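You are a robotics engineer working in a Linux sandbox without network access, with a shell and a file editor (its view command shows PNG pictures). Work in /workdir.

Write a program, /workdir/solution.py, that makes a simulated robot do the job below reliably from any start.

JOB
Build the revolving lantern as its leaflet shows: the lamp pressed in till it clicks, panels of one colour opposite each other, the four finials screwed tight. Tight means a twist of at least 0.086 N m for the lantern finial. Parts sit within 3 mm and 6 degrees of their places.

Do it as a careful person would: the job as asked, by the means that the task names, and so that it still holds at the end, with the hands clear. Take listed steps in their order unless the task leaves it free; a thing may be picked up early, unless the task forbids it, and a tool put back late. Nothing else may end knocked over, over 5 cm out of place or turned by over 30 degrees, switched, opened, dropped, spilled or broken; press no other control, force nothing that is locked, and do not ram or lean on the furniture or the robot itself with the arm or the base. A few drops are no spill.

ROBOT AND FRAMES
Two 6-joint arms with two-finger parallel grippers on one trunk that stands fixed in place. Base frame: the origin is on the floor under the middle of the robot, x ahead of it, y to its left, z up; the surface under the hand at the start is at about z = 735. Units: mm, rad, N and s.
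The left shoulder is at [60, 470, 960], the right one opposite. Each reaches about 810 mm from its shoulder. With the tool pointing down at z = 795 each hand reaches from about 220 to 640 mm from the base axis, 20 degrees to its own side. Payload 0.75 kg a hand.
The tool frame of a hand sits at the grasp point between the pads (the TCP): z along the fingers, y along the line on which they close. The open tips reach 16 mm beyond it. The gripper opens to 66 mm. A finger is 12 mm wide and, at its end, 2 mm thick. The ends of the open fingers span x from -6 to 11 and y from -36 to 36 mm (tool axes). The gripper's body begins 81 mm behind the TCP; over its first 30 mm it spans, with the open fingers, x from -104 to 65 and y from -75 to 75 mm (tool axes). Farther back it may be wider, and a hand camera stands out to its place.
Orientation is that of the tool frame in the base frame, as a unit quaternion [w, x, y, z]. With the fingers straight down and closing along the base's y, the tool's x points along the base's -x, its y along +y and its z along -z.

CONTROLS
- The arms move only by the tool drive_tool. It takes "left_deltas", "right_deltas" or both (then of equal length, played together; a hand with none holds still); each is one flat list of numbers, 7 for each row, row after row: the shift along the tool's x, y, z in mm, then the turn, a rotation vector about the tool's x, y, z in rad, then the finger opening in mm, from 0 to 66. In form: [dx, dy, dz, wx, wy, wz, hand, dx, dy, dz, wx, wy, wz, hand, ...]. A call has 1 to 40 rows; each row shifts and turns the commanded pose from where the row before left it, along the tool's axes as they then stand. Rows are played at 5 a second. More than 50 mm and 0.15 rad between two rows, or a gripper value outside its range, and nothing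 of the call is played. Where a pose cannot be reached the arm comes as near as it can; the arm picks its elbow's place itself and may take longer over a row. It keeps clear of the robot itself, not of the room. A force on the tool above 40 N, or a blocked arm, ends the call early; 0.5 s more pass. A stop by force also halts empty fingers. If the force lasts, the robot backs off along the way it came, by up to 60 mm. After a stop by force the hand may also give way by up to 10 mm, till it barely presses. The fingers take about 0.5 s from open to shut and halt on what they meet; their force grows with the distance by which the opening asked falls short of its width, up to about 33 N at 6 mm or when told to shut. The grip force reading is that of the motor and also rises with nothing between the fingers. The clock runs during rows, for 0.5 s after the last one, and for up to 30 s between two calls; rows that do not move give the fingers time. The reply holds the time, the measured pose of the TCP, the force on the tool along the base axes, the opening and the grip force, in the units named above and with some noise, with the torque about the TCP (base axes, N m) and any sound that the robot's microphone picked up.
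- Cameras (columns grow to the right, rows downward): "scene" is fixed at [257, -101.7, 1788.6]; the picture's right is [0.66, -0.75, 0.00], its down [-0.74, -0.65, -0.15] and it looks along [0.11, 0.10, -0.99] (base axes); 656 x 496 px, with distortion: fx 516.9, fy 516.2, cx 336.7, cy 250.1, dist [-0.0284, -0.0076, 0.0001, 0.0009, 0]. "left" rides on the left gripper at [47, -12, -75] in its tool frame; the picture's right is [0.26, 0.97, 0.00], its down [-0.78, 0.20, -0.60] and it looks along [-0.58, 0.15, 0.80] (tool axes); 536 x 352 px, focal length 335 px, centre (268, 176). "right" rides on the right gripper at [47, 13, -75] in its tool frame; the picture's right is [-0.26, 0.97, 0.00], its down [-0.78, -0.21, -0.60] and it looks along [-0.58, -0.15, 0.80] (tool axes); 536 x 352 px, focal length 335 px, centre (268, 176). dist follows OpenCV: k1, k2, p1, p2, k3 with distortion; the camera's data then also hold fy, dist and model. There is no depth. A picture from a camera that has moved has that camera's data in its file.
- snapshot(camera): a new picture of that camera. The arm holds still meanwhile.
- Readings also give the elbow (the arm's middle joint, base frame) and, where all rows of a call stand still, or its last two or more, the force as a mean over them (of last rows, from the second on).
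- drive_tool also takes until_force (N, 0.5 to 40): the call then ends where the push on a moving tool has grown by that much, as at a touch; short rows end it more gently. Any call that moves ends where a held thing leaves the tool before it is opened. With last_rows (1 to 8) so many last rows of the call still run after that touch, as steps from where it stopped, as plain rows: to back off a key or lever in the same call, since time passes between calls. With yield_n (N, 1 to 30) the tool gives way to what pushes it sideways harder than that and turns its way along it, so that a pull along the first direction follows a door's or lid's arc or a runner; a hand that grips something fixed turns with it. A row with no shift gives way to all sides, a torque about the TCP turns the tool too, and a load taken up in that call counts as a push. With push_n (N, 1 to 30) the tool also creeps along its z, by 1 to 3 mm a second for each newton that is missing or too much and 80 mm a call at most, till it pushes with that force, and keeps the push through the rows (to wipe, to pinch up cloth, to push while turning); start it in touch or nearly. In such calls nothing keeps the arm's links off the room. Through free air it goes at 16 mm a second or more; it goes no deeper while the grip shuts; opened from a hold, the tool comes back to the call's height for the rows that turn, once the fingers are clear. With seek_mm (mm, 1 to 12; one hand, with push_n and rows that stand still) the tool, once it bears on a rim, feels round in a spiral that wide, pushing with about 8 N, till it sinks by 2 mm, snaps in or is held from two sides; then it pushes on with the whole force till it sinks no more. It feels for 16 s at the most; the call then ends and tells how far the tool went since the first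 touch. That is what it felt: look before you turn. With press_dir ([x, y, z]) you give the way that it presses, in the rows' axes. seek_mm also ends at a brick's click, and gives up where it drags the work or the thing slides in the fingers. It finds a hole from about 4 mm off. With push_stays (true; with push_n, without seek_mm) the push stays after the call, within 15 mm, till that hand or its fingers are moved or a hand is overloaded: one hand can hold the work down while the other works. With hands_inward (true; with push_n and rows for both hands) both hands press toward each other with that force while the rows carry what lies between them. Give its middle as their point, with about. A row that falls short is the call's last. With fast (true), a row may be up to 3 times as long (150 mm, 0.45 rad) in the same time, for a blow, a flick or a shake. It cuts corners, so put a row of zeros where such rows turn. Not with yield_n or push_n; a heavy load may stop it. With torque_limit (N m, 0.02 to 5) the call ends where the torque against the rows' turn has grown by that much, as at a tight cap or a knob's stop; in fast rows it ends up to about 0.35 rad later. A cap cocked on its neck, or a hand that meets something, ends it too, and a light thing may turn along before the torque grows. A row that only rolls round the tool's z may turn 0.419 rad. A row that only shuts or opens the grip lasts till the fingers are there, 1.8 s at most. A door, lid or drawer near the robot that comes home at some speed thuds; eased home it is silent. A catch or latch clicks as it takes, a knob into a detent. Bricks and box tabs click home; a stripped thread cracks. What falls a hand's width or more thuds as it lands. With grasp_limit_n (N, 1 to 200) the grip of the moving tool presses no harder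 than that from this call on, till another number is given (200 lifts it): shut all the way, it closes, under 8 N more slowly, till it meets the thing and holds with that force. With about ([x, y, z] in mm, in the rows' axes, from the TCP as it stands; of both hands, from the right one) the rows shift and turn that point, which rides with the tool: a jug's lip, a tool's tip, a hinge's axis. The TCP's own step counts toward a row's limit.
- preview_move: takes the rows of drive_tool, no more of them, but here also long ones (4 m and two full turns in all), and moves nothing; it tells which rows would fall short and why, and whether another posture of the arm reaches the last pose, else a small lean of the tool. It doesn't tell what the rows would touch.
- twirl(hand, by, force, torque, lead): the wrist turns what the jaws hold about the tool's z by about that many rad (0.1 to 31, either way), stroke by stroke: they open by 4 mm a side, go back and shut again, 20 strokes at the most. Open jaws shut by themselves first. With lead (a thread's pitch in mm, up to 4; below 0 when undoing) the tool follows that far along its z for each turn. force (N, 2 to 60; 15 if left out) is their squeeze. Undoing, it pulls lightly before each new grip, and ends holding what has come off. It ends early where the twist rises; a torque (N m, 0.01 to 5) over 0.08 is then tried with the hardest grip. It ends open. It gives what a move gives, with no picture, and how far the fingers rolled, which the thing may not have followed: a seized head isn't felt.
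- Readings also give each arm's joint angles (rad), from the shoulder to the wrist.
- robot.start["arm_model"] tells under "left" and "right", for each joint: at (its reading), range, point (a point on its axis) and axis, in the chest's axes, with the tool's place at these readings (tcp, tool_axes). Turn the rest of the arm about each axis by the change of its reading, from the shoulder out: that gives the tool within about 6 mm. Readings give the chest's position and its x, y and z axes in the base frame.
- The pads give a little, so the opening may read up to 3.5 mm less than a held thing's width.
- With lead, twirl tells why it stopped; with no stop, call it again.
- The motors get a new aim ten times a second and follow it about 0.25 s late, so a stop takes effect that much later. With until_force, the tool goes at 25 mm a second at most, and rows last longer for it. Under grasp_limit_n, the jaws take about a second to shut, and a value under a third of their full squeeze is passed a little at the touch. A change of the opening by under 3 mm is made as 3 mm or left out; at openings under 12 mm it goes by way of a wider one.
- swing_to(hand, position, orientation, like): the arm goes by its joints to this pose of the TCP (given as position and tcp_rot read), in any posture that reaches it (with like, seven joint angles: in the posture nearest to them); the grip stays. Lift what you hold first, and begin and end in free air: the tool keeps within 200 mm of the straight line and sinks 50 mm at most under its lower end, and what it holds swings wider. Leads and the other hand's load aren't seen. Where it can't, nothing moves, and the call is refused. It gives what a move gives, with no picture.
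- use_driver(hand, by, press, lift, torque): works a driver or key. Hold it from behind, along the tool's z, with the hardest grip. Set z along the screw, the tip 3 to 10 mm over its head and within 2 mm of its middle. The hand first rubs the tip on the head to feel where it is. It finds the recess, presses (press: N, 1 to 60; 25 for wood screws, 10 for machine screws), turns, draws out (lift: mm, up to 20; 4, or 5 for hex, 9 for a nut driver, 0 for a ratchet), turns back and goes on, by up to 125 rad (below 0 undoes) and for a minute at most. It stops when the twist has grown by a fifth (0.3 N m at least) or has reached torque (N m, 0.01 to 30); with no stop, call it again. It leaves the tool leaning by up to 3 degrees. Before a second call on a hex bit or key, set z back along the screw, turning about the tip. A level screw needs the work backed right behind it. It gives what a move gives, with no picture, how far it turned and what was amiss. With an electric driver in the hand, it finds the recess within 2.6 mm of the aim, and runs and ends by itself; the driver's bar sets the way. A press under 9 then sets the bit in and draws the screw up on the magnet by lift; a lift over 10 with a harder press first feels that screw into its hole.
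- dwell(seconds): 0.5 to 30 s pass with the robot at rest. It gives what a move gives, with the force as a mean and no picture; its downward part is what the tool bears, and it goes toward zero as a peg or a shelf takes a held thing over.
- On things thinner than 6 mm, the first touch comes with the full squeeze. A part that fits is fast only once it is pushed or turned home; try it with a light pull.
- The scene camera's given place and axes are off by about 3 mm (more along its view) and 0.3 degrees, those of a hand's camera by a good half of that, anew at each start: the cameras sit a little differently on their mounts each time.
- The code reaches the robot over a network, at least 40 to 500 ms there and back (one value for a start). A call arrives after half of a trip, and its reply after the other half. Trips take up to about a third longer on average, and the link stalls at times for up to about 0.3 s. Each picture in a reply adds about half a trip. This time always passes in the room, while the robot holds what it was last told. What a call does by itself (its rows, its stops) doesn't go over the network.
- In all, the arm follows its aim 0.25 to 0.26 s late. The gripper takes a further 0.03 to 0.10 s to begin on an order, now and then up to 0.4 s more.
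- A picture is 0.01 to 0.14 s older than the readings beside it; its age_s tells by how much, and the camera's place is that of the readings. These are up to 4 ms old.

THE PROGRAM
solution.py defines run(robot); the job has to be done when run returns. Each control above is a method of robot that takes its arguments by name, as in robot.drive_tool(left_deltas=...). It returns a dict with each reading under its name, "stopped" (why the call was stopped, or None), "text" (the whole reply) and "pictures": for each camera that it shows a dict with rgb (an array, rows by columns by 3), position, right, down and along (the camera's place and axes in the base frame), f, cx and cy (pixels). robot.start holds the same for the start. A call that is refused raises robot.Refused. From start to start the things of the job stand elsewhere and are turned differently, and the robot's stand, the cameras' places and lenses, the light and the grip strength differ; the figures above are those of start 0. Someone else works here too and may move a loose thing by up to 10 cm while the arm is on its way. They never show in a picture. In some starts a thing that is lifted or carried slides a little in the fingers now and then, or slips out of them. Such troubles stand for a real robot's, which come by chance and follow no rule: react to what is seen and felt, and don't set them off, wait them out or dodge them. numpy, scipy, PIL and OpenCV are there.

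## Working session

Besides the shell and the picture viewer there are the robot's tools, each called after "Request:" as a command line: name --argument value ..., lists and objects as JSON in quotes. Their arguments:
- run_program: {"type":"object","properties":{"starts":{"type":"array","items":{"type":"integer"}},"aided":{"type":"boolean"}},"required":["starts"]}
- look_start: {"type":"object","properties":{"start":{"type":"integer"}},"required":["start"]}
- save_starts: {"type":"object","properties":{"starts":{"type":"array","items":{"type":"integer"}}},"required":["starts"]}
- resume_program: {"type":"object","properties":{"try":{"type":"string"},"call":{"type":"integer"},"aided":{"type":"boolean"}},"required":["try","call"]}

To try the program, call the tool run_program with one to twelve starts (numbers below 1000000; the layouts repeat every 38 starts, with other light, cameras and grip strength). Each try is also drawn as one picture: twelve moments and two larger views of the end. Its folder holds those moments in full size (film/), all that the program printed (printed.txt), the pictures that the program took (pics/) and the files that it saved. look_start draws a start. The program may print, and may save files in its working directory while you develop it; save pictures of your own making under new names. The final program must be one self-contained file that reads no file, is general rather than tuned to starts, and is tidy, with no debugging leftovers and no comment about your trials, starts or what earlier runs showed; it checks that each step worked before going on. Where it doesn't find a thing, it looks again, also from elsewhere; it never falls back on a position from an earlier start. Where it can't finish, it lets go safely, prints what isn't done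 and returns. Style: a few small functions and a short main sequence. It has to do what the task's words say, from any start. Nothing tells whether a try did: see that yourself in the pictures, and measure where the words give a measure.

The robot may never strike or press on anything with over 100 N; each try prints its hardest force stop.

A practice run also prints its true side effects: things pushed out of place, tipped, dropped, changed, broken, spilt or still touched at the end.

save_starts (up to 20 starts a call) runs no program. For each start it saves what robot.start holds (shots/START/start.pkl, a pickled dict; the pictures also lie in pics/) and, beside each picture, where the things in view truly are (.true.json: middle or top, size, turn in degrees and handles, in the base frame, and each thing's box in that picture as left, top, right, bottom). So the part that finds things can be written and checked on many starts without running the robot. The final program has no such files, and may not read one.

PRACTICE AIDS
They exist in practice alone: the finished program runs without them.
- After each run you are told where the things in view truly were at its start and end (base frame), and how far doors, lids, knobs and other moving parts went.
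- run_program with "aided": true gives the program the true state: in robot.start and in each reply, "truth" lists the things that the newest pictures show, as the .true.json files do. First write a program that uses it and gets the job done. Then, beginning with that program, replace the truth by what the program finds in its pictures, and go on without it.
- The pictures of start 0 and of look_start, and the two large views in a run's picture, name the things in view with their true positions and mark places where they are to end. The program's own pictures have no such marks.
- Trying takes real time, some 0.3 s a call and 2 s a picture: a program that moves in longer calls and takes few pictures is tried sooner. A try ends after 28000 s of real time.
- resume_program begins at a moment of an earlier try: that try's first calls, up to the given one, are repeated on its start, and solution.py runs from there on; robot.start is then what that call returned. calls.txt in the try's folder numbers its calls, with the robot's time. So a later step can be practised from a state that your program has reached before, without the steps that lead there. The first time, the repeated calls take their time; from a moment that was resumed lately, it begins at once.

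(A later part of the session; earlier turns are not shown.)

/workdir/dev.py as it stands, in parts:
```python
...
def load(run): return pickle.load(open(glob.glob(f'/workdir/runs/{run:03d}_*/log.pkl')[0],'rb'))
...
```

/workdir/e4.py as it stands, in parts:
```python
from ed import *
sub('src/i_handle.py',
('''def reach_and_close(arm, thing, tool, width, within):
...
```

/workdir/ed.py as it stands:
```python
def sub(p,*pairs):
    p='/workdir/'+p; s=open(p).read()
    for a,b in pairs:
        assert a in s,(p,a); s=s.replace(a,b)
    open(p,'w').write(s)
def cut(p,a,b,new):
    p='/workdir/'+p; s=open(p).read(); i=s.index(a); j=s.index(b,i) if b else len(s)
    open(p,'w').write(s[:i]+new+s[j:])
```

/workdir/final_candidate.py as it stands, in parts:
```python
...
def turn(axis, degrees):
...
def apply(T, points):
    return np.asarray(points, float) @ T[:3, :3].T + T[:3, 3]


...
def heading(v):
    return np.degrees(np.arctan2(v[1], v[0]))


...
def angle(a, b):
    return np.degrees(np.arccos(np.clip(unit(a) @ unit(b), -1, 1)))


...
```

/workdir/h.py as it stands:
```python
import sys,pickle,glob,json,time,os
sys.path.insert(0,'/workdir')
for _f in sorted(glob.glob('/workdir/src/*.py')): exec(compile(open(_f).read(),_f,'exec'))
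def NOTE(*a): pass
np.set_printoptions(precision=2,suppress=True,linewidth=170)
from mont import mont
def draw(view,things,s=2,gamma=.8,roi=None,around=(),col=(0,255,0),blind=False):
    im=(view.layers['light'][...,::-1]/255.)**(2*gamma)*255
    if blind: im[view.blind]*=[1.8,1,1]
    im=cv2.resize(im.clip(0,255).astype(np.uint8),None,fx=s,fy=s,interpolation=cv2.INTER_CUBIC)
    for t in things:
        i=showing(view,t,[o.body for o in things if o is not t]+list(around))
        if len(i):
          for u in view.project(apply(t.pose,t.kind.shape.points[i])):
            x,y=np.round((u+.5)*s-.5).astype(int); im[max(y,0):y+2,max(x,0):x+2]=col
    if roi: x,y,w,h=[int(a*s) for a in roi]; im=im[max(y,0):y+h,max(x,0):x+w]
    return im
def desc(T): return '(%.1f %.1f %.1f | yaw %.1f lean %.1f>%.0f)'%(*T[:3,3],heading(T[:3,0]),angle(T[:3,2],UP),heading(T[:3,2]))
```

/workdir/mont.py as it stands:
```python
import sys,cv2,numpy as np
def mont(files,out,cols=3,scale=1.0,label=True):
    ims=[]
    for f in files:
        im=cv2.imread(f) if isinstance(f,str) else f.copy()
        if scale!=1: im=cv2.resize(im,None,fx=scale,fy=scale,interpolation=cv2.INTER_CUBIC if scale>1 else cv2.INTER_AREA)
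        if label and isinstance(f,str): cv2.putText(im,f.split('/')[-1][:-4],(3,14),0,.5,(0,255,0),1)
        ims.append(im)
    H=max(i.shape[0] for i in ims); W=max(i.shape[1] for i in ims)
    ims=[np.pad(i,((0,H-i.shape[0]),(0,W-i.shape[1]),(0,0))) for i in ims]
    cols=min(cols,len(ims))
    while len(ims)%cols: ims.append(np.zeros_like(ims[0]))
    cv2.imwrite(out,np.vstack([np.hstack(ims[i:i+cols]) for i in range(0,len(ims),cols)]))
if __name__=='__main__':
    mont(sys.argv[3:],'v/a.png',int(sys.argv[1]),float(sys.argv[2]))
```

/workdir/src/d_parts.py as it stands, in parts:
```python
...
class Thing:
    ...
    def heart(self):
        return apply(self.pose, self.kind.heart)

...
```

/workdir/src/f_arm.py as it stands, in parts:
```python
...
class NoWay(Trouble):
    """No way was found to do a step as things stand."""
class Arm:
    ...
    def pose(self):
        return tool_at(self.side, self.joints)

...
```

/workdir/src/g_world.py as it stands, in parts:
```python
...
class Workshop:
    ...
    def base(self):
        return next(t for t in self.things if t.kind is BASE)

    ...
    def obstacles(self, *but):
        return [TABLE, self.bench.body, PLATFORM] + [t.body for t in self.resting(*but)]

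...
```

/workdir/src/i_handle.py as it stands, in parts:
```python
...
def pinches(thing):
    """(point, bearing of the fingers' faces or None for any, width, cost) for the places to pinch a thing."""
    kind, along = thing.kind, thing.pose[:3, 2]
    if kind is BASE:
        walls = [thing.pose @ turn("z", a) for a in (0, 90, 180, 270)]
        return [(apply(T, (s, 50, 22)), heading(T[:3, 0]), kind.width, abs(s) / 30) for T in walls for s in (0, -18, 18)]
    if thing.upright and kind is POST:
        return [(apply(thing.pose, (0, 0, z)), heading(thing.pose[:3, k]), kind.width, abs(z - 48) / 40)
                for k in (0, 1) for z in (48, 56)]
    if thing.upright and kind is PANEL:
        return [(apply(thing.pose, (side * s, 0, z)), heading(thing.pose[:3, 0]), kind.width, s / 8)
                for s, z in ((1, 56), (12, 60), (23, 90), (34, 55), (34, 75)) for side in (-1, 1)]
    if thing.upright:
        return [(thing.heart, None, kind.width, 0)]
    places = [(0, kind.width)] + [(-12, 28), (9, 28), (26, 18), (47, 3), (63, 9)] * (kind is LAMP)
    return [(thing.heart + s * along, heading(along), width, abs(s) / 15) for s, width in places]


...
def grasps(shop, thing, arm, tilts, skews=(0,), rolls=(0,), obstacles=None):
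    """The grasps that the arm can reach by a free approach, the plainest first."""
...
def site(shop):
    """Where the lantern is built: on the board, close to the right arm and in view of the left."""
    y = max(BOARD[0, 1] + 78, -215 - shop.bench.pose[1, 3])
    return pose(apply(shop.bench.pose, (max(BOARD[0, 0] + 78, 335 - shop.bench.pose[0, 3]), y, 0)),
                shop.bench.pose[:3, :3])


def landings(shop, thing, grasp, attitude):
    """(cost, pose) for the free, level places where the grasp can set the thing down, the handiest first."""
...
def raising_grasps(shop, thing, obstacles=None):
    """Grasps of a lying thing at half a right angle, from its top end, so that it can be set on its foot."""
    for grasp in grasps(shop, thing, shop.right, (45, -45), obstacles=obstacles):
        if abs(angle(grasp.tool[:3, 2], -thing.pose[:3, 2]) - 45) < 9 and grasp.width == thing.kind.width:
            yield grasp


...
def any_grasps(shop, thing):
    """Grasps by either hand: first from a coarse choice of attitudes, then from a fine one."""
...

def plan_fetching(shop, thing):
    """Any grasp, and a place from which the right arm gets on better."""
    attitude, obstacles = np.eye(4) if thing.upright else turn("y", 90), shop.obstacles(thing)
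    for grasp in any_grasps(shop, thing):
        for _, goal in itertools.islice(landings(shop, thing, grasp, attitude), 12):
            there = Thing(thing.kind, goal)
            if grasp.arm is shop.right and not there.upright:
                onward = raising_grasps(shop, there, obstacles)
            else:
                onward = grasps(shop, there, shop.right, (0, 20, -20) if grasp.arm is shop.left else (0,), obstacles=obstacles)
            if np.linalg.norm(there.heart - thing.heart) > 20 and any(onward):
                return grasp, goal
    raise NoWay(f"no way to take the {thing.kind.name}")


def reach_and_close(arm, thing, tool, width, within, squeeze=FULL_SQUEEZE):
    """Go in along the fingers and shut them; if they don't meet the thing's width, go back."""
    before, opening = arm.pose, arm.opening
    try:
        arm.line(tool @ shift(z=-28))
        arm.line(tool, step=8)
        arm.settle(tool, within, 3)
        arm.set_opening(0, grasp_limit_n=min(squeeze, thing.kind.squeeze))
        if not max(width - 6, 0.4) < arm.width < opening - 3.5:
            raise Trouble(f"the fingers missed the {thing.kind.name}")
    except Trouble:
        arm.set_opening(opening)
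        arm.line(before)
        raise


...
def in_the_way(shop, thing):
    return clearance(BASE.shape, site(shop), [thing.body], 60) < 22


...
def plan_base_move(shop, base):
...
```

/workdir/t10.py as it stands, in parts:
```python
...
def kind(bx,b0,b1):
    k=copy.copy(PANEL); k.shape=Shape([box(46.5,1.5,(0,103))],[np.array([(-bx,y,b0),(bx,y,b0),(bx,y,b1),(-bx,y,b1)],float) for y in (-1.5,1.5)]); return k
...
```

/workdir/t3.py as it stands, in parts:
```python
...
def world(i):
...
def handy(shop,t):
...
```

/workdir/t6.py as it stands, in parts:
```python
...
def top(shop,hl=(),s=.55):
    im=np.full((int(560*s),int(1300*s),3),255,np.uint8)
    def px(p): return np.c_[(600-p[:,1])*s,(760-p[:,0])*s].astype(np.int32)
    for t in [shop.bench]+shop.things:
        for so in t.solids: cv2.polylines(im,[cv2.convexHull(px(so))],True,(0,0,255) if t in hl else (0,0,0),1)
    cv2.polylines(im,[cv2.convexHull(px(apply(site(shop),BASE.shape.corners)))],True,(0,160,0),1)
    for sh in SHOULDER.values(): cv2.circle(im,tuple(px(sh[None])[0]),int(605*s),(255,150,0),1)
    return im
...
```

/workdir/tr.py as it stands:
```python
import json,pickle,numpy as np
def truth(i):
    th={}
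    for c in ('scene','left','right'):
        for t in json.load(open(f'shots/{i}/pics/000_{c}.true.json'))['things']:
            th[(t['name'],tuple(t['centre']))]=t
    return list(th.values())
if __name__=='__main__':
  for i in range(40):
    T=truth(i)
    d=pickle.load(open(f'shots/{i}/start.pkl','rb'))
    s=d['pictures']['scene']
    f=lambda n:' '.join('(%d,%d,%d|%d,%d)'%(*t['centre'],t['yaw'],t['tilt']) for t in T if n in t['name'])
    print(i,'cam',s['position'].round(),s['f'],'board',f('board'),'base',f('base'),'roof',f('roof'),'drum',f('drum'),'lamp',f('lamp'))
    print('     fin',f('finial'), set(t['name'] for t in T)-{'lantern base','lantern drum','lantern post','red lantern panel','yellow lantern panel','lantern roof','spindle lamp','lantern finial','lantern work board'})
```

View /workdir/v/a.png

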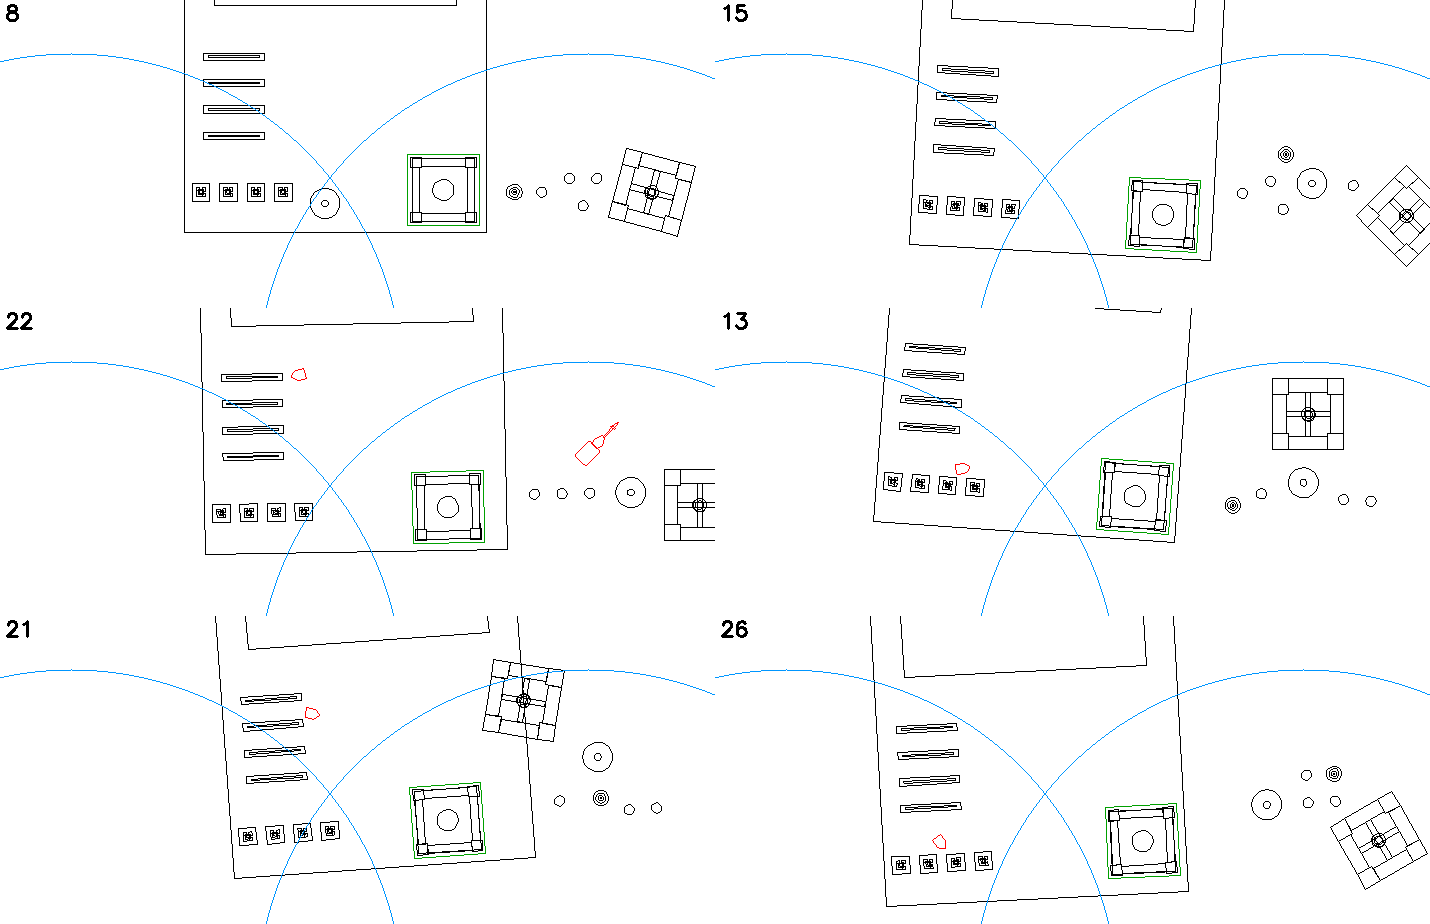

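```bash
cd /workdir && cat > t14.py <<'EOF'
from t3 import *
import h
shop=world(22); base=shop.things[8]; base.pose=site(shop)
t=min(shop.things[9:],key=lambda t:np.linalg.norm(t.heart[:2]-(640,50))); shop.things=[base,t]; print(desc(t.pose),t.heart)
for s,up in itertools.product((0,-4),(0,2,4,6)):
    h.pinches=lambda thing:[(thing.heart+s*thing.pose[:3,2]+up*UP,heading(thing.pose[:3,2]),18.2,0)]
    gs=list(itertools.islice(any_grasps(shop,t),40))
    print(s,up,len(gs),[(g.arm.side[0],round(angle(g.tool[:3,2],-UP)),round(angle(g.tool[:3,1],t.pose[:3,2])),apply(g.grip,FINIAL.heart).round()) for g in gs[:4]])
EOF
python t14.py
```

```text
(641.2 45.9 753.2 | yaw 105.0 lean 90.0>105) [638.91  54.62 753.2 ]
0 0 0 []
0 2 16 [('l', 47, 75, array([ 1., -0., 14.])), ('l', 47, 99, array([-1.,  0., 14.])), ('l', 43, 81, array([ 1., -0., 14.])), ('l', 43, 75, array([ 1., -0., 14.]))]
0 4 27 [('l', 46, 80, array([ 3., -1., 14.])), ('l', 46, 100, array([-3.,  1., 14.])), ('l', 46, 70, array([ 3., -1., 15.])), ('l', 46, 110, array([-3.,  1., 15.]))]
0 6 34 [('l', 45, 70, array([ 4., -0., 17.])), ('l', 45, 110, array([-4., -0., 17.])), ('l', 46, 80, array([ 4., -1., 13.])), ('l', 46, 100, array([-4.,  1., 13.]))]
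-4 0 0 []
-4 2 20 [('l', 47, 81, array([ 4., -0., 11.])), ('l', 47, 75, array([ 4., -0., 12.])), ('l', 47, 99, array([-4.,  0., 11.])), ('l', 43, 75, array([ 4., -0., 12.]))]
-4 4 29 [('l', 45, 70, array([ 6., -0., 13.])), ('l', 45, 110, array([-6., -0., 13.])), ('l', 46, 80, array([ 6., -1., 12.])), ('l', 46, 100, array([-6.,  1., 12.]))]
-4 6 39 [('l', 45, 70, array([ 7., -0., 14.])), ('l', 45, 110, array([-7., -0., 14.])), ('l', 45, 58, array([ 7., -0., 14.])), ('l', 46, 80, array([ 7., -1., 10.]))]
```

```bash
cd /workdir && cat > e5.py <<'EOF'
from ed import *
sub('src/i_handle.py',
('''    places = [(0, kind.width)] + [(-12, 28), (9, 28), (26, 18), (47, 3), (63, 9)] * (kind is LAMP)
    return [(thing.heart + s * along, heading(along), width, abs(s) / 15) for s, width in places]''',
'''    places = [(0, 0, kind.width)] + [(-4, 2, kind.width)] * (kind is FINIAL)
    places += [(-12, 0, 28), (9, 0, 28), (26, 0, 18), (47, 0, 3), (63, 0, 9)] * (kind is LAMP)
    return [(thing.heart + s * along + up * UP, heading(along), width, abs(s) / 15 + up) for s, up, width in places]'''))
EOF
python e5.py; (python t3.py 22 8 13 24 > o1.txt & python t3.py 15 21 26 17 > o2.txt; wait); sort -n o1.txt o2.txt; cat rv.py | head -40; ls runs/031_start19/v | sed -n '/^049/p'
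```

```text
8 f R45|r R0|BASE 30|l FAIL|f R0 R45|d|f R19 R45|f L15 R45|LATE l L0 R45 R45 19s
13 d R0|f R0 R45|f R15 R45|BASE 45|l R12 R45|f R0 R45|r R15|f FAIL|LATE f L0 R15 R45 31s
15 d R0|f R0 R45|r R0|BASE 15|l R15 R45|f R12 R15 R0 R0 R45 LOOP|f R0 R45|f R45|LATE f 28s
17 f R45|BASE 30|l R45|f R0 R45|f R15 R45|r|d R60|f R30 R0 R0 R45 14s
21 l R45|BASE 0|f R45|f R0 R45|f R0 R45|r|f FAIL|d R60|LATE f L45 R0 R45 10s
22 f R45|d R0|f R0 R45|BASE 15|l L12 R0 R45|f R0 R45|r R15|f FAIL|LATE f L47 R45 12s
24 l R0 R45|d R0|f R45|BASE 0|f R45|r|f R21 R45|f R45 R45 19s
26 f R0 R45|f R0 R45|d R0|r R0|BASE 15|l L32w3 R45|f R0 R45|f FAIL|LATE f L0 R0 R45 45s
from rp import *
# rv.py run start:call ... (own call number)
ims=[]; run=int(sys.argv[1])
for a in sys.argv[2:]:
    s,c=map(int,a.split(':'))
    for step,seq,ok in sequences(run,s):
        nos=[int(p[0].split('/')[-1][:4]) for p in seq]
        if c in nos:
            seq=seq[:nos.index(c)+1]; k,out=replay(seq[:2]+seq[2:][-6:]); print(a,[(o[0],o[2].round(1)) for o in out])
            own,side=LAST[1]; things=LAST[2]
            im=draw(own,things,2)[:,180:900]; cv2.putText(im,a,(3,24),0,.8,(0,255,0),2); ims.append(cv2.resize(im,(480,470),interpolation=cv2.INTER_AREA))
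            u=side.project(things[0].heart[None])[0]*.5+side.project(things[0].pose[None,:3,3])[0]*.5; x,y=np.clip(u-80,0,np.array(side.size)-160)
            ims+=[draw(side,t,3,roi=(x,y,160,157)) for t in ([],things)]
mont(ims,'v/a.png',3)
0494_panel.pkl
0495_blantern.pkl
0495_panel.pkl
0497_panel.pkl
0498_blantern.pkl
0498_panel.pkl
```

```bash
cd /workdir && cat > e5.py <<'EOF'
from ed import *
sub('src/i_handle.py',
('''        if abs(angle(grasp.tool[:3, 2], -thing.pose[:3, 2]) - 45) < 9 and grasp.width == thing.kind.width:
''','''        tips = apply(inv(grasp.grip), box(6.3, 0, (16, 16)))
        if abs(angle(grasp.tool[:3, 2], -thing.pose[:3, 2]) - 45) < 9 and grasp.width == thing.kind.width \\
                and tips[:, 2].min() > 1.2:
'''))
EOF
python e5.py; (python t3.py 22 8 24 > o1.txt & python t3.py 15 17 0 1 > o2.txt; wait); sort -n o1.txt o2.txt; grep -n "panel" runs/031_start19/log.txt | sed -n '/\[48[0-9]/,/\[51/p' | cut -c1-210 | head -24;  grep -n "TROUBLE\|grip panel" runs/031_start15/log.txt | cut -c1-200
```

```text
0 d R0|f R0 R45|BASE 0|l R53w9 R45|r|f R12 R45|f R45 R45 5s
1 d R0|f R45|r R0|BASE 30|l R24 R45|f R0 R45|f R19 R45|f R45 R45 R0 7s
8 f R45|r R0|BASE 30|l FAIL|f R0 R45|d|f R19 R45|f L15 R45|LATE l L0 R45 R45 20s
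15 d R0|f R0 R45|r R0|BASE 15|l R15 R45|f FAIL|f R0 R45|f R45|LATE f FAIL 30s
17 f R45|BASE 30|l R45|f R0 R45|f R15 R45|r|d R60|f R30 R45 2s
22 f R45|d R0|f R0 R45|BASE 15|l L12 R0 R45|f R0 R45|r R15|f FAIL|LATE f L47 R45 12s
24 l R0 R45|d R0|f R45|BASE 0|f R45|r|f R21 R45|f R45 R45 20s
372:[483 960s]   fit v483 panel 0.87 (324.4 -63.7 887.1 | yaw 150.8 lean 3.1>50) d[ -1.2  -1.6 -13.5]
373:[483 960s] NOTE grip panel 0.87 [-10.52   2.07   8.    -1.39  -0.48  -2.94] [ -2.9  -3.9 -13.5] [-6.7, -8.5, -4.1]
375:[495 978s]   fit v[494, 495] panel 0.32 (370.7 -218.7 913.1 | yaw 176.8 lean 1.9>-152) d[-0.9  1.3 -0.9]; lantern 0.83 (371.1 -162.4 744.2 | yaw -3.9 lean 0.3>47) d[-0.5  0.6  0.2]
377:[498 981s]   fit v[497, 498] panel 0.38 (366.8 -219.2 884.6 | yaw 176.6 lean 1.6>5) d[-1.2  0.3 -1.7]; lantern 0.87 (371.2 -161.9 744.5 | yaw -3.9 lean 0.1>-130) d[0.2 0.4 0.5]
379:[501 984s]   fit v[500, 501] panel 0.36 (364.6 -213.9 883.3 | yaw 176.3 lean 1.2>-0) d[ 0.9 -0.1  1.3]; lantern 0.82 (371.2 -161.9 744.8 | yaw -4.2 lean 0.2>136) d[-0.5  0.3  0.8]
382:[506 989s]   fit v[505, 506] panel 0.41 (364.7 -212.9 878.1 | yaw 176.3 lean 1.3>18) d[ 0.8 -0.4  1.6]; lantern 0.87 (370.7 -162.0 745.4 | yaw -4.3 lean 0.2>180) d[-1.3  0.4  1.4]
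385:[509 991s]   fit v[508, 509] panel 0.37 (364.1 -211.6 886.7 | yaw 175.6 lean 1.4>-4) d[ 1.   0.3 -1.1]; lantern 0.86 (370.7 -161.9 745.4 | yaw -4.4 lean 0.3>-159) d[-0.2 -0.2  1.4]
388:[513 995s]   fit v[512, 513] panel 0.38 (369.3 -214.1 876.7 | yaw 175.3 lean 1.4>-21) d[-3.  -0.4  2.3]; lantern 0.92 (371.1 -161.9 745.2 | yaw -4.0 lean 0.1>-159) d[ 1.1 -1.1  1.2]
57:[58 124s] NOTE TROUBLE the finial slipped from the right hand [-1.4, 1.1, 1.9]
138:[165 297s] NOTE TROUBLE the finial isn't where it was [6.5, -0.4, -1.9]
189:[217 389s] NOTE TROUBLE the finial isn't where it was [6.4, 1.7, -2.9]
224:[239 423s] NOTE TROUBLE the finial slipped from the right hand [-2.6, -0.8, 0.5]
415:[489 813s] NOTE grip panel 0.71 [-8.4  -2.25  4.52  0.48 -1.9   2.04] [  4.   -1.3 -10.7] [-0.8, -2.2, -0.2]
438:[526 864s] NOTE grip panel 0.74 [-12.22  -2.79   2.83   0.47   0.05   2.19] [  5.   -0.8 -12.3] [-5.1, -7.5, -4.7]
461:[564 921s] NOTE grip panel 0.72 [-2.97 -4.78  2.08 -1.72  0.52 -1.6 ] [ 1.6 -1.8 -3.1] [-5.0, -6.1, -2.9]
462:[570 928s] NOTE TROUBLE the fingers missed the panel [-5.7, -5.2, -3.6]
468:[577 938s] NOTE grip panel 0.72 [ 0.46 -3.39  0.63 -2.36  0.2  -1.36] [-0.3 -0.9  0.3] [-4.9, -4.7, -2.3]
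469:[585 947s] NOTE TROUBLE the fingers missed the panel [-6.1, -7.4, -3.3]
475:[592 957s] NOTE grip panel 0.71 [-0.13 -5.1   0.61 -2.23  0.18 -1.02] [ 1.8 -1.1 -0.1] [0.9, 1.0, 3.0]
476:[598 965s] NOTE TROUBLE the fingers missed the panel [-1.7, -2.2, -3.1]
482:[605 975s] NOTE grip panel 0.71 [-9.14 -2.54  2.78 -2.27 -0.79 -1.5 ] [  0.5   1.7 -10.2] [-0.7, -0.1, 1.7]
483:[611 982s] NOTE TROUBLE the fingers missed the panel [-6.7, -6.5, -3.5]
487:[618 998s] NOTE grip panel 0.71 [ 0.91 -3.41  1.58 -1.19 -0.6  -2.72] [-0.4 -1.  -0.3] [-5.8, -7.0, -5.5]
488:[625 1006s] NOTE TROUBLE the fingers missed the panel [-6.3, -6.4, -4.0]
```

```bash
cd /workdir && cat > t14.py <<'EOF'
from t6 import *
shop=world(15); base=shop.things[8]
loose=sorted(shop.things[9:],key=lambda t:(t.kind is not LAMP,np.linalg.norm(t.heart-SHOULDER['right'])))
first=[t for t in loose if in_the_way(shop,t)]
for t in first: handy(shop,t)
g,base.pose=plan_base_move(shop,base); bad=[]
for t in loose:
    if t not in first:
        p=t.pose; o=handy(shop,t); print(o,desc(p))
        if 'FAIL' in o: bad.append(t)
t=bad[0]; print(apply(inv(shop.bench.pose),t.heart))
gs=list(any_grasps(shop,t)); print(len(gs))
for g in gs[::4]:
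    L=list(itertools.islice(landings(shop,t,g,turn('y',90)),12))
    print(g.arm.side,round(angle(g.tool[:3,2],-UP)),round(angle(g.tool[:3,1],t.pose[:3,2])),apply(g.grip,FINIAL.heart).round(),len(L),[T[:2,3].round() for _,T in L[:3]],[any(raising_grasps(shop,Thing(FINIAL,T),shop.obstacles(t))) for _,T in L].count(True))
mont([top(shop,bad,1)],'v/a.png',1)
EOF
python t14.py
```

```text
l R15 R45 (390.3 -23.5 758.0 | yaw 39.0 lean 90.0>39)
f FAIL (307.4 -319.5 744.2 | yaw 173.0 lean 90.0>173)
f R0 R45 (418.1 -75.1 753.2 | yaw -18.0 lean 90.0>-18)
f R45 (534.1 65.4 753.2 | yaw -114.0 lean 90.0>-114)
[ -61.58 -385.      0.2 ]
40
right 12 90 [ 0. -0. 14.] 12 [array([ 370., -430.]), array([ 466., -533.]), array([ 510., -489.])] 0
right 12 80 [ 0.  0. 14.] 12 [array([ 370., -430.]), array([ 466., -533.]), array([ 510., -489.])] 0
right 12 121 [ 0. -0. 13.] 12 [array([ 370., -430.]), array([ 466., -533.]), array([ 510., -489.])] 0
right 12 59 [ 0. -0. 13.] 12 [array([ 370., -430.]), array([ 466., -533.]), array([ 510., -489.])] 0
right 0 15 [-0.  0.  9.] 12 [array([ 370., -430.]), array([ 466., -533.]), array([ 510., -492.])] 0
right 16 87 [ 0. -0. 14.] 12 [array([ 370., -430.]), array([ 466., -533.]), array([ 510., -489.])] 0
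right 16 81 [ 0. -0. 14.] 12 [array([ 370., -430.]), array([ 466., -533.]), array([ 510., -489.])] 0
right 16 76 [ 0. -0. 14.] 12 [array([ 370., -430.]), array([ 466., -533.]), array([ 510., -489.])] 0
right 17 87 [-0. -0. 14.] 12 [array([ 466., -533.]), array([ 510., -489.]), array([ 510., -492.])] 0
right 16 99 [ 0. -0. 14.] 12 [array([ 370., -430.]), array([ 466., -533.]), array([ 510., -489.])] 0
```

View /workdir/v/a.png

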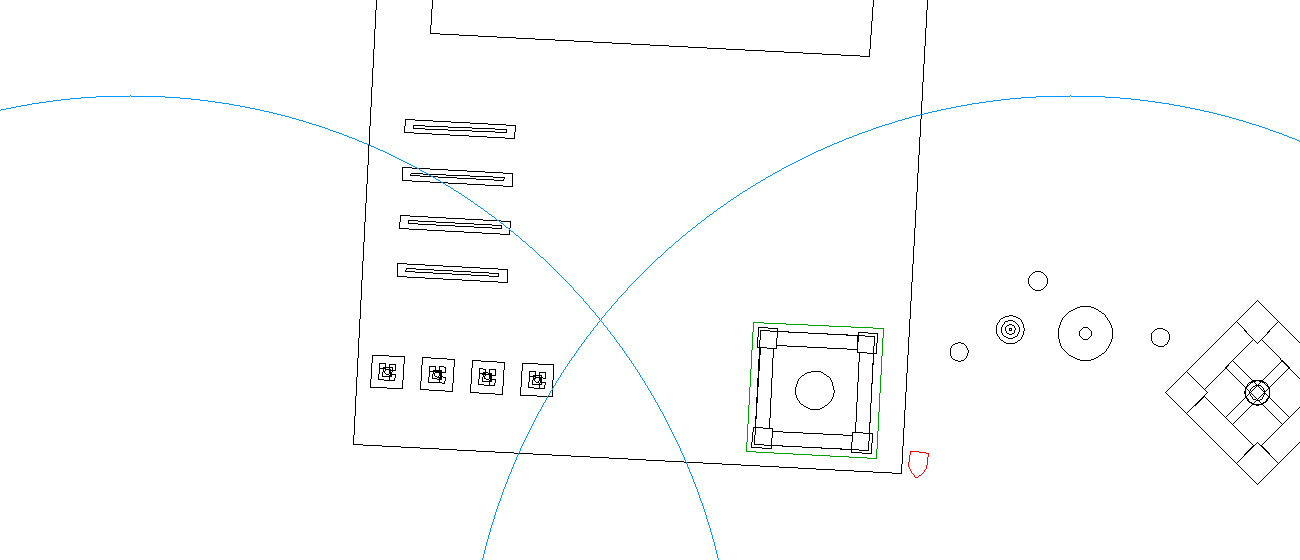

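```bash
cd /workdir && cat > e5.py <<'EOF'
from ed import *
cut('src/i_handle.py','def plan_fetching','def reach_and_close','''def leads_on(shop, thing, arm, goal):
    """Whether the right arm gets on better once an arm has carried the thing to the goal."""
    there, obstacles = Thing(thing.kind, goal), shop.obstacles(thing)
    if np.linalg.norm(there.heart - thing.heart) < 20:
        return False
    if arm is shop.right and not there.upright:
        return any(raising_grasps(shop, there, obstacles))
    return any(grasps(shop, there, shop.right, (0, 20, -20) if arm is shop.left else (0,), obstacles=obstacles))


def plan_fetching(shop, thing):
    """Any grasp, and a place from which the right arm gets on better."""
    attitude, tried = np.eye(4) if thing.upright else turn("y", 90), set()
    for grasp in any_grasps(shop, thing):
        for _, goal in itertools.islice(landings(shop, thing, grasp, attitude), 50):
            if goal.tobytes() not in tried and leads_on(shop, thing, grasp.arm, goal):
                return grasp, goal
            tried.add(goal.tobytes())
    raise NoWay(f"no way to take the {thing.kind.name}")


''')
EOF
python e5.py; (python t3.py $(seq 0 2 37) > o1.txt & python t3.py $(seq 1 2 37) > o2.txt; wait); sort -n o1.txt o2.txt
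```

```text
0 d R0|f R0 R45|BASE 0|l R53w9 R45|r|f R12 R45|f R45 R45 5s
1 d R0|f R45|r R0|BASE 30|l R24 R45|f R0 R45|f R15 R45|f R45 R45 R0 3s
2 l R0 R45|f R0 R45|f R45|r R0|BASE 30|f R12 R45|f R0 R45|d 2s
3 f R45|d R0|BASE 0|l R45|f R0 R45|f R15 R45|r|f R19 R45 1s
4 l R45|r R0|f R45|BASE 30|f R0 R45|f R15 R45|d R15|f R15 R45 2s
5 l R45|d R0|f R45|BASE 15|f R0 R45|f R12 R45|f|r 1s
6 f R45|BASE 0|l R53 R45|r|f R0 R45|f R45|f R45 R45|d L0 2s
7 l R45|BASE 15|f R45|d|f R15 R45|r|f R15 R45|f R30 R45 1s
8 f R45|r R0|BASE 30|l FAIL|f R0 R45|d|f R19 R45|f L15 R45|LATE l L0 R45 R45 19s
9 l R0 R45|d R0|BASE 0|f R0 R45|f R15 R45|r|f R0 R45|f R30 R45 3s
10 f R0 R45|f R0 R45|d R0|BASE 15|l L15 R45|f R0 R45|f R0 R45|r 3s
11 f R45|f R0 R45|BASE 15|l L28w18 R0 R45|d|f R0 R45|r|f R30 R45 5s
12 f R45|f R0 R45|d R0|BASE 15|l L0 R45|f R45|f R0 R45|r 2s
13 d R0|f R0 R45|f R15 R45|BASE 45|l R12 R45|f R0 R45|r R15|f FAIL|LATE f L0 R0 R45 33s
14 l R0 R45|f R45|d R0|BASE 0|f R0 R45|f R30 R45|r|f R45 78s
15 d R0|f R0 R45|r R0|BASE 15|l R15 R45|f R12 R45|f R0 R45|f R45 3s
16 f R15 R45|f R0 R45|d R0|BASE 30|l L15 R0 R45|f R0 R45|f R0 R45|r 3s
17 f R45|BASE 30|l R45|f R0 R45|f R15 R45|r|d R60|f R30 R45 2s
18 f R45|BASE 15|l L15 R15 R45|f R0 R45|d|r|f R0 R45|f R12 R45 3s
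19 d R0|f R0 R45|f R0 R45|BASE 45|l L15 R45|f R0 R45|f R45|r R30 3s
20 f R45|f R0 R45|r R0|BASE 15|l L0 R45|d|f R19 R45|f R19 R45 3s
21 l R45|BASE 0|f R45|f R0 R45|f R0 R45|r|f FAIL|d R60|LATE f L45 R0 R45 10s
22 f R45|d R0|f R0 R45|BASE 15|l L12 R0 R45|f R0 R45|r R15|f FAIL|LATE f L47 R45 12s
23 r R0|f R0 R45|f R0 R45|BASE 0|l R15 R45|d|f R0 R45 R0|f R0 R45 R0 3s
24 l R0 R45|d R0|f R45|BASE 0|f R45|r|f R21 R45|f R45 R45 18s
25 l R0 R45|f R45|f R0 R45|BASE 30|f R0 R45|f R0 R45|d|r 2s
26 f R0 R45|f R0 R45|d R0|r R0|BASE 15|l L32w3 R45|f R0 R45|f FAIL|LATE f L0 R0 R45 40s
27 l R0 R45|f R0 R45|f R0 R45|f R45|BASE 30|r|f R30 R45|d L0 2s
28 f R45|f R0 R45|d R0|BASE 0|l R53 R45|r|f R0 R45|f R15 R45 2s
29 d R0|f R45|f R45|BASE 0|l R46 R45|f R0 R45|f R15 R45|r 2s
30 f R0 R45|d R0|f R0 R45|f R0 R45|BASE 30|l R45|f R0 R45|r 2s
31 l R45|f R0 R45|f R45|d R0|BASE 0|r|f R0 R45|f R45 1s
32 l R45|f R0 R45|r R0|BASE 30|d|f R15 R45|f R30 R45|f R30 R45 2s
33 f R45|f R0 R45|d R0|f R0 R45|BASE 0|l R0 R45|r|f R15 R45 2s
34 f R45|d R0|f R0 R45|f R0 R45|BASE 0|l L15w18 R0 R45|f R0 R45|r 3s
35 f R0 R45|f R0 R45|BASE 0|l R45w9 R45|f R0 R45|d|f R0 R45|r 4s
36 d R0|BASE 0|l R0 R45|f R0 R45|r|f R15 R45|f R12 R45|f R45 R45 2s
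37 d R0|f R0 R45|f R15 R45|BASE 0|l L15 R45|f R0 R45|f R0 R45|r 5s
```

```bash
cd /workdir && time python rp.py 31 "[9,10,11,14,16,18,20]" "[3,4,5,9,10,12,13,14,16]" 2>&1 | tail -20; python rv.py 31 19:494 19:497 10:$(grep -m1 -o 'fit v\[[0-9]*, [0-9]*\] panel' runs/031_start10/log.txt | grep -o '[0-9]*' | head -1)
```

```text
lamp 7 old rms [0.54 0.41] max 0.9 new rms [0.51 0.37] max 1.0 
    dgrip [0.28 0.22 0.3  0.39 0.55 0.05] dbase [0.2  0.16 0.16 0.03 0.1  0.06] found [0.61 0.74] [0.51 0.65]
drum 14 old rms [1.62 1.02] max 4.9 new rms [1.61 1.1 ] max 4.8 
    dgrip [1.26 0.25 3.33 0.27 2.05 0.1 ] dbase [0.15 0.22 0.52 0.46 0.25 0.18] found [0.65 0.74] [0.48 0.58]
roof 14 old rms [0.92 0.75] max 2.0 new rms [0.92 0.76] max 2.0 
    dgrip [0.04 0.05 0.06 0.07 0.06 0.07] dbase [0.55 0.12 0.17 0.07 0.08 0.23] found [0.76 0.8 ] [0.69 0.6 ]
post 14 old rms [0.83 1.02] max 3.1 new rms [0.83 1.02] max 3.1 
    dgrip [0.28 0.12 0.14 0.08 0.14 0.05] dbase [0.13 0.15 0.13 0.07 0.02 0.03] found [0.82 0.83] [0.75 0.74]
panel 42 old rms [0.84 1.13] max 2.7 new rms [0.92 1.28] max 2.9 
    dgrip [0.38 0.06 0.31 0.04 0.18 0.06] dbase [0.2  0.24 0.27 0.07 0.09 0.12] found [0.88 0.83] [0.68 0.62]
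finial 28 old rms [0.95 0.78] max 2.2 new rms [0.95 0.78] max 2.2 
    dgrip [0.22 0.1  0.56 0.01 0.13 0.  ] dbase [0.33 0.31 0.5  0.26 0.2  0.26] found [0.62 0.75] [0.5  0.56]
19:494 [(494, array([ 12. ,   6.9, 131.2]))]
19:497 [(494, array([ 12. ,   6.9, 131.2])), (497, array([ 16.8,   8.1, 102. ]))]
10:479 [(479, array([ -3.2,  -4.9, 139. ]))]
real	3m31.054s
user	6m35.929s
sys	0m15.583s
```

View /workdir/v/a.png

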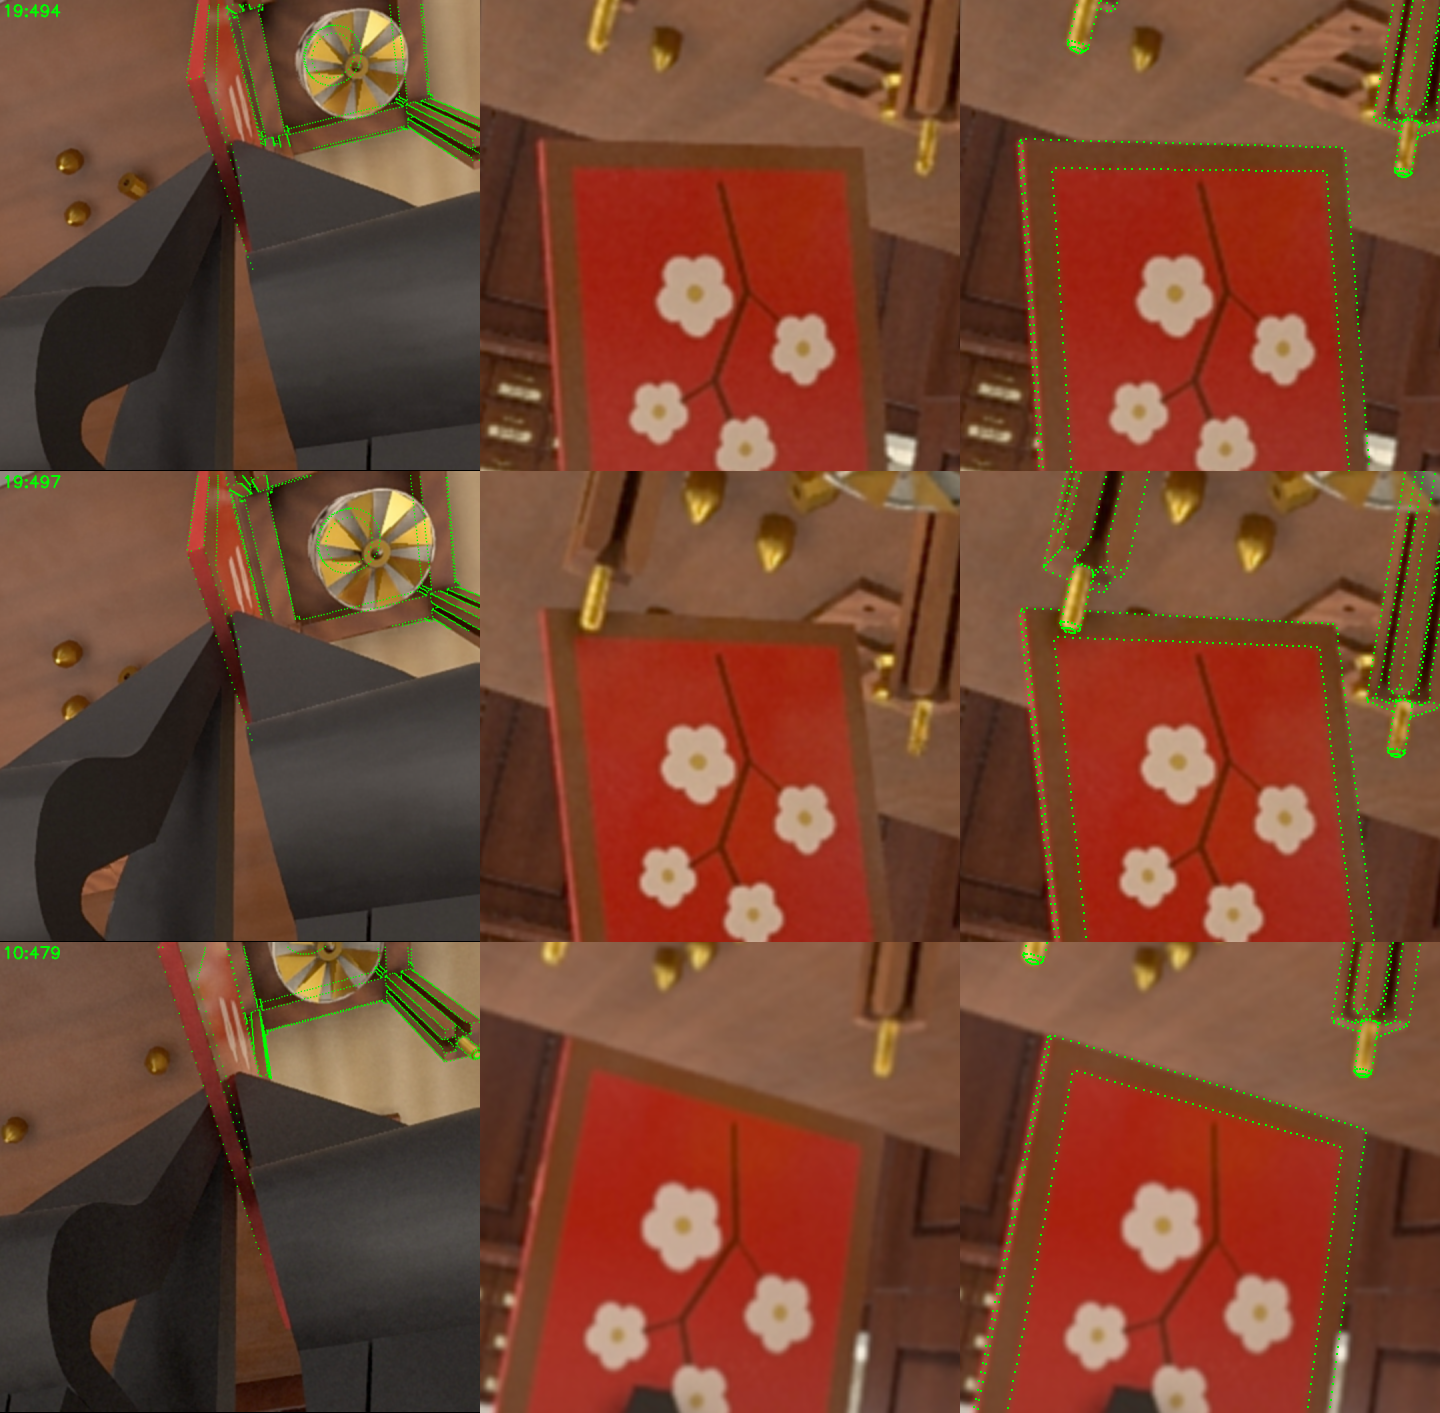

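```bash
cd /workdir && python - <<'EOF'
from rp import *
res=pickle.load(open('rp.pkl','rb'))
for s,step,ok,name,out in res:
    if name=='drum' or (name=='panel' and max(np.abs(o[1]-o[2]).max() for o in out)>1.5):
        print(s,step,name,ok)
        for o in out: print('   ',o[0],o[1].round(1),o[2].round(1),o[3][:3,3].round(1),o[5].round(2))
EOF
```

```text
9 4 drum True
    264 [ 1.2 -0.8 84.6] [ 1.3 -1.  84.5] [-0.7 -0.8 53.9] [0.76 0.81]
    267 [ 1.9 -0.4 14.1] [ 2.  -0.5 14.2] [-0.7 -1.2 53.5] [0.77 0.75]
    289 [ 0.1 -0.5 15. ] [-0.3 -0.2  7.3] [ 0.9 -1.5 47.8] [0.56 0.76]
    294 [ 2.9  2.8 12.2] [2.6 3.7 4.4] [ 0.2 -1.4 44.2] [0.6  0.76]
    297 [ 0.2  1.8 14.7] [ 0.2  1.5 14.5] [ 0.8 -1.2 37.3] [0.67 0.67]
    302 [ 3.8  3.8 12.3] [ 3.9  4.  12.3] [ 0.1 -1.3 32.2] [0.68 0.74]
    305 [-2.6  0.6 15.2] [-3.   0.5 15.3] [ 1.7 -1.  32. ] [0.71 0.66]
    310 [0.1 0.9 4.1] [0.1 1.1 4.4] [ 1. -1. 32.] [0.66 0.76]
9 10 panel True
    498 [ -0.7   8.1 139.9] [ -0.8   8.3 140. ] [ 3.9 -0.9 93.5] [0.73 0.9 ]
    501 [  1.    7.3 110. ] [  0.9   7.4 116.9] [ 4.  -0.6 87.4] [0.9  0.89]
    506 [  0.3   1.1 109.6] [  0.    1.5 116.7] [ 4.1 -0.5 86.9] [0.89 0.92]
    510 [ 0.8 -0.  98.7] [  0.7   0.1 105.8] [ 3.9 -0.6 87. ] [0.9  0.91]
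10 4 drum True
    300 [ 1.1 -3.3 84.5] [ 1.2 -3.5 84.6] [-2.4 -0.9 53.9] [0.72 0.83]
    303 [ 4.6 -1.8 13. ] [ 4.2 -2.3 14.1] [-2.3 -1.5 53. ] [0.63 0.8 ]
    307 [ 0.5 -0.1  4.7] [ 0.1 -0.   5.2] [-2.5 -1.  53.7] [0.63 0.79]
10 10 panel True
    516 [ -2.2   6.7 139.8] [ -2.2   6.8 146.6] [-0.3 -0.1 87.9] [0.88 0.85]
    519 [  1.3   6.  108.8] [  0.9   6.3 115.7] [ 0.  -0.1 88. ] [0.84 0.88]
    523 [  1.    0.2 109.2] [  0.7   0.7 116.1] [ 0.  -0.2 87.9] [0.87 0.92]
    526 [  0.8  -0.3 105.7] [  0.6   0.1 105.8] [-0.2 -0.2 88.1] [0.87 0.9 ]
    529 [ -0.7  -0.8 108.7] [ -0.7  -0.8 108.7] [-0.3 -0.2 87.8] [0.88 0.9 ]
    532 [ 0.8  0.2 98.2] [ 0.8  0.2 98.1] [-0.1 -0.3 88. ] [0.88 0.92]
11 4 drum True
    306 [-0.8  1.5 90.4] [-0.8  1.5 90.3] [ 0.4  0.2 54.9] [0.77 0.72]
    309 [ 0.2 -1.2 11.8] [ 0.2 -1.2 11.9] [ 0.9 -0.4 54.3] [0.69 0.71]
    314 [1.7 1.4 3.2] [1.7 1.4 3.2] [-0.5 -0.4 54.6] [0.72 0.8 ]
11 9 panel True
    482 [  2.   -7.9 139.4] [  2.   -8.4 150.2] [ 2.1 -0.2 87.4] [0.9 0.9]
    485 [ -0.1  -9.7 115.9] [ -0.1 -10.2 123. ] [ 2.1  0.1 86.9] [0.85 0.92]
    490 [  1.5  -1.9 108.5] [  1.5  -2.4 115.5] [ 2.2 -0.1 86.4] [0.9  0.91]
    495 [-0.2 -1.1 99.1] [ -0.2  -1.5 106.2] [ 2.5 -0.1 86.3] [0.91 0.91]
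14 4 drum True
    253 [ 1.8 -1.6 82.2] [ 1.7 -1.3 82.3] [-0.2  0.2 55.1] [0.72 0.8 ]
    256 [ 1.6  0.2 13.7] [ 1.4  0.3 14. ] [-0.3  0.1 54.9] [0.66 0.78]
    277 [ 0.4 -1.2 14.5] [ 0.3 -0.4  9. ] [ 1.  -0.3 46.8] [0.49 0.78]
    282 [ 2.1  2.5 11.9] [ 1.7  2.5 12.1] [ 1.8 -0.5 36.1] [0.66 0.71]
    285 [-0.2  0.7 13. ] [-0.5  0.9 12.5] [ 1.8 -0.7 36.6] [0.6  0.74]
    288 [ 1.8  3.8 12.1] [ 1.5  3.7 12.1] [ 1.9 -0.5 31.3] [0.59 0.67]
    291 [ 0.7 -0.2 14.5] [-0.  -0.1 20.4] [ 2.5 -0.4 25. ] [0.51 0.79]
    296 [-0.8 -0.6  4.8] [-1.4 -0.3 10.3] [ 2.6 -0.1 24.8] [0.53 0.79]
14 9 panel True
    446 [  0.3  -8.9 135. ] [  0.4  -9.8 151.3] [ 0.6  0.2 83.8] [0.86 0.85]
    449 [ -0.7  -7.4 110.3] [  0.   -8.6 125.3] [ 0.7  0.3 82.9] [0.86 0.88]
    452 [  0.7  -1.6 108.9] [  0.9  -2.7 124.4] [ 0.7  0.3 82.6] [0.83 0.9 ]
    456 [ 1.3  1.  96.5] [  1.5   0.1 113.1] [ 0.5  0.4 82.8] [0.88 0.9 ]
16 4 drum True
    274 [ 3.5  4.7 87.5] [ 3.5  4.6 87.5] [-1.6 -0.4 55.4] [0.64 0.76]
    277 [-1.1 -2.1 11.3] [-1.1 -2.1 11.3] [-1.7 -0.5 55.4] [0.65 0.58]
    282 [-1.5 -0.5  3. ] [-1.5 -0.5  3. ] [-1.7 -0.6 55.6] [0.7  0.66]
18 4 drum True
    264 [ 1.2  0.  81.7] [ 0.4  0.1 87. ] [-2.7 -0.5 47.4] [0.48 0.77]
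    267 [ 0.6  0.6 12.2] [ 0.8  0.3 12.4] [-3.  -0.9 53.9] [0.65 0.72]
    271 [0.7 0.7 4.9] [0.6 0.7 4.7] [-3.6 -0.8 53.9] [0.66 0.77]
18 9 panel True
    423 [ -2.9  -8.9 136.3] [ -2.9  -8.8 143.1] [-1.2 -0.4 92. ] [0.86 0.77]
    426 [ -1.   -6.7 110.3] [ -0.8  -6.9 117.2] [-1.1 -0.3 92. ] [0.78 0.85]
    430 [ -0.7   0.1 109.1] [ -0.5  -0.2 116. ] [-1.  -0.4 91.9] [0.76 0.85]
    433 [-0.3 -0.6 99.2] [ -0.   -0.9 106.2] [-0.8 -0.3 91.9] [0.83 0.83]
18 10 panel True
    462 [ -2.4   9.3 142. ] [ -1.9   8.9 148.8] [ 3.4 -0.3 90.2] [0.85 0.76]
    465 [  0.9   7.5 110.7] [  0.7   7.6 117.7] [ 4.1 -0.3 89.7] [0.83 0.8 ]
    470 [  0.3   0.8 109.2] [  0.2   0.8 116. ] [ 3.4 -0.2 89.3] [0.77 0.81]
    473 [  0.8   0.6 105.8] [  0.7   0.8 105.8] [ 3.2 -0.3 89.5] [0.78 0.76]
    476 [  0.6   1.9 109.9] [  0.5   1.9 110. ] [ 3.6 -0.3 89.1] [0.79 0.77]
    480 [-0.2 -0.  98.3] [-0.3 -0.  98.3] [ 3.8 -0.3 89.4] [0.82 0.78]
20 4 drum True
    341 [-0.5 -0.8 90.8] [-0.5 -0.8 90.8] [-1.2 -0.2 53. ] [0.71 0.69]
    344 [-0.8  1.1 11.6] [-0.7  1.  11.7] [-1.4 -0.5 53.1] [0.69 0.71]
    349 [ 5.   6.8 13. ] [ 5.5  6.6 12.7] [-5.8 -1.1 49.7] [0.59 0.7 ]
    352 [ 0.3 -0.2 12.2] [ 0.7 -0.8 12.4] [-5.8 -1.  49.5] [0.6  0.76]
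    356 [ 3.9  4.  12.4] [ 3.9  4.  12.4] [-7.5 -1.1 46.7] [0.67 0.64]
    359 [ 0.3 -0.9 13.5] [ 0.3 -0.9 13.4] [-7.3 -1.4 46.8] [0.63 0.77]
    362 [0.3 0.2 4.7] [0.3 0.1 4.7] [-7.2 -1.6 46.8] [0.66 0.76]
20 9 panel True
    514 [  2.   -7.5 131.3] [  2.6  -8.6 144.5] [ 1.5 -0.6 88.5] [0.68 0.82]
    517 [  0.9  -7.5 113.4] [  1.2  -8.5 130.8] [ 0.6 -0.2 82.8] [0.82 0.82]
    521 [  1.   -1.6 107.6] [  1.3  -2.6 127.1] [ 1.  -0.1 82.1] [0.84 0.87]
    525 [  0.5  -0.7 101.8] [  1.2  -1.7 119.3] [ 1.1 -0.1 82.2] [0.82 0.87]
20 10 panel True
    548 [  3.3   8.7 138.6] [  3.1   8.5 145.5] [-3.2 -0.2 89.6] [0.82 0.8 ]
    551 [  0.    5.7 108.8] [ -0.1   5.8 115.8] [-2.9 -0.1 88.8] [0.84 0.8 ]
    556 [ -0.7  -1.2 110.6] [ -0.9  -1.  117.5] [-3.2 -0.2 88.5] [0.85 0.83]
    560 [ -1.    0.9 107.2] [ -1.3   1.4 107.4] [-2.8 -0.2 88.8] [0.86 0.81]
    563 [ -1.4   0.2 110.8] [ -1.4   0.4 110.9] [-3.2 -0.2 88.5] [0.87 0.81]
    567 [ -0.1   0.5 100. ] [ -0.3   0.7 100.1] [-3.2 -0.2 88.8] [0.83 0.8 ]
```

```bash
cd /workdir && python rv.py 31 18:264 14:291 16:274
```

```text
18:264 [(264, array([ 0.4,  0.1, 87. ]))]
14:291 [(253, array([ 1.7, -1.3, 82.3])), (256, array([ 1.4,  0.3, 14. ])), (274, array([2.3, 2.7, 4. ])), (277, array([ 0.6, -1.4, 14.4])), (282, array([ 2.2,  2.7, 11.4])), (285, array([-0.6,  1.3, 18.6])), (288, array([ 0.6,  4.5, 17.9])), (291, array([-0.,  0., 25.]))]
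16:274 [(274, array([ 3.5,  4.6, 87.5]))]
```

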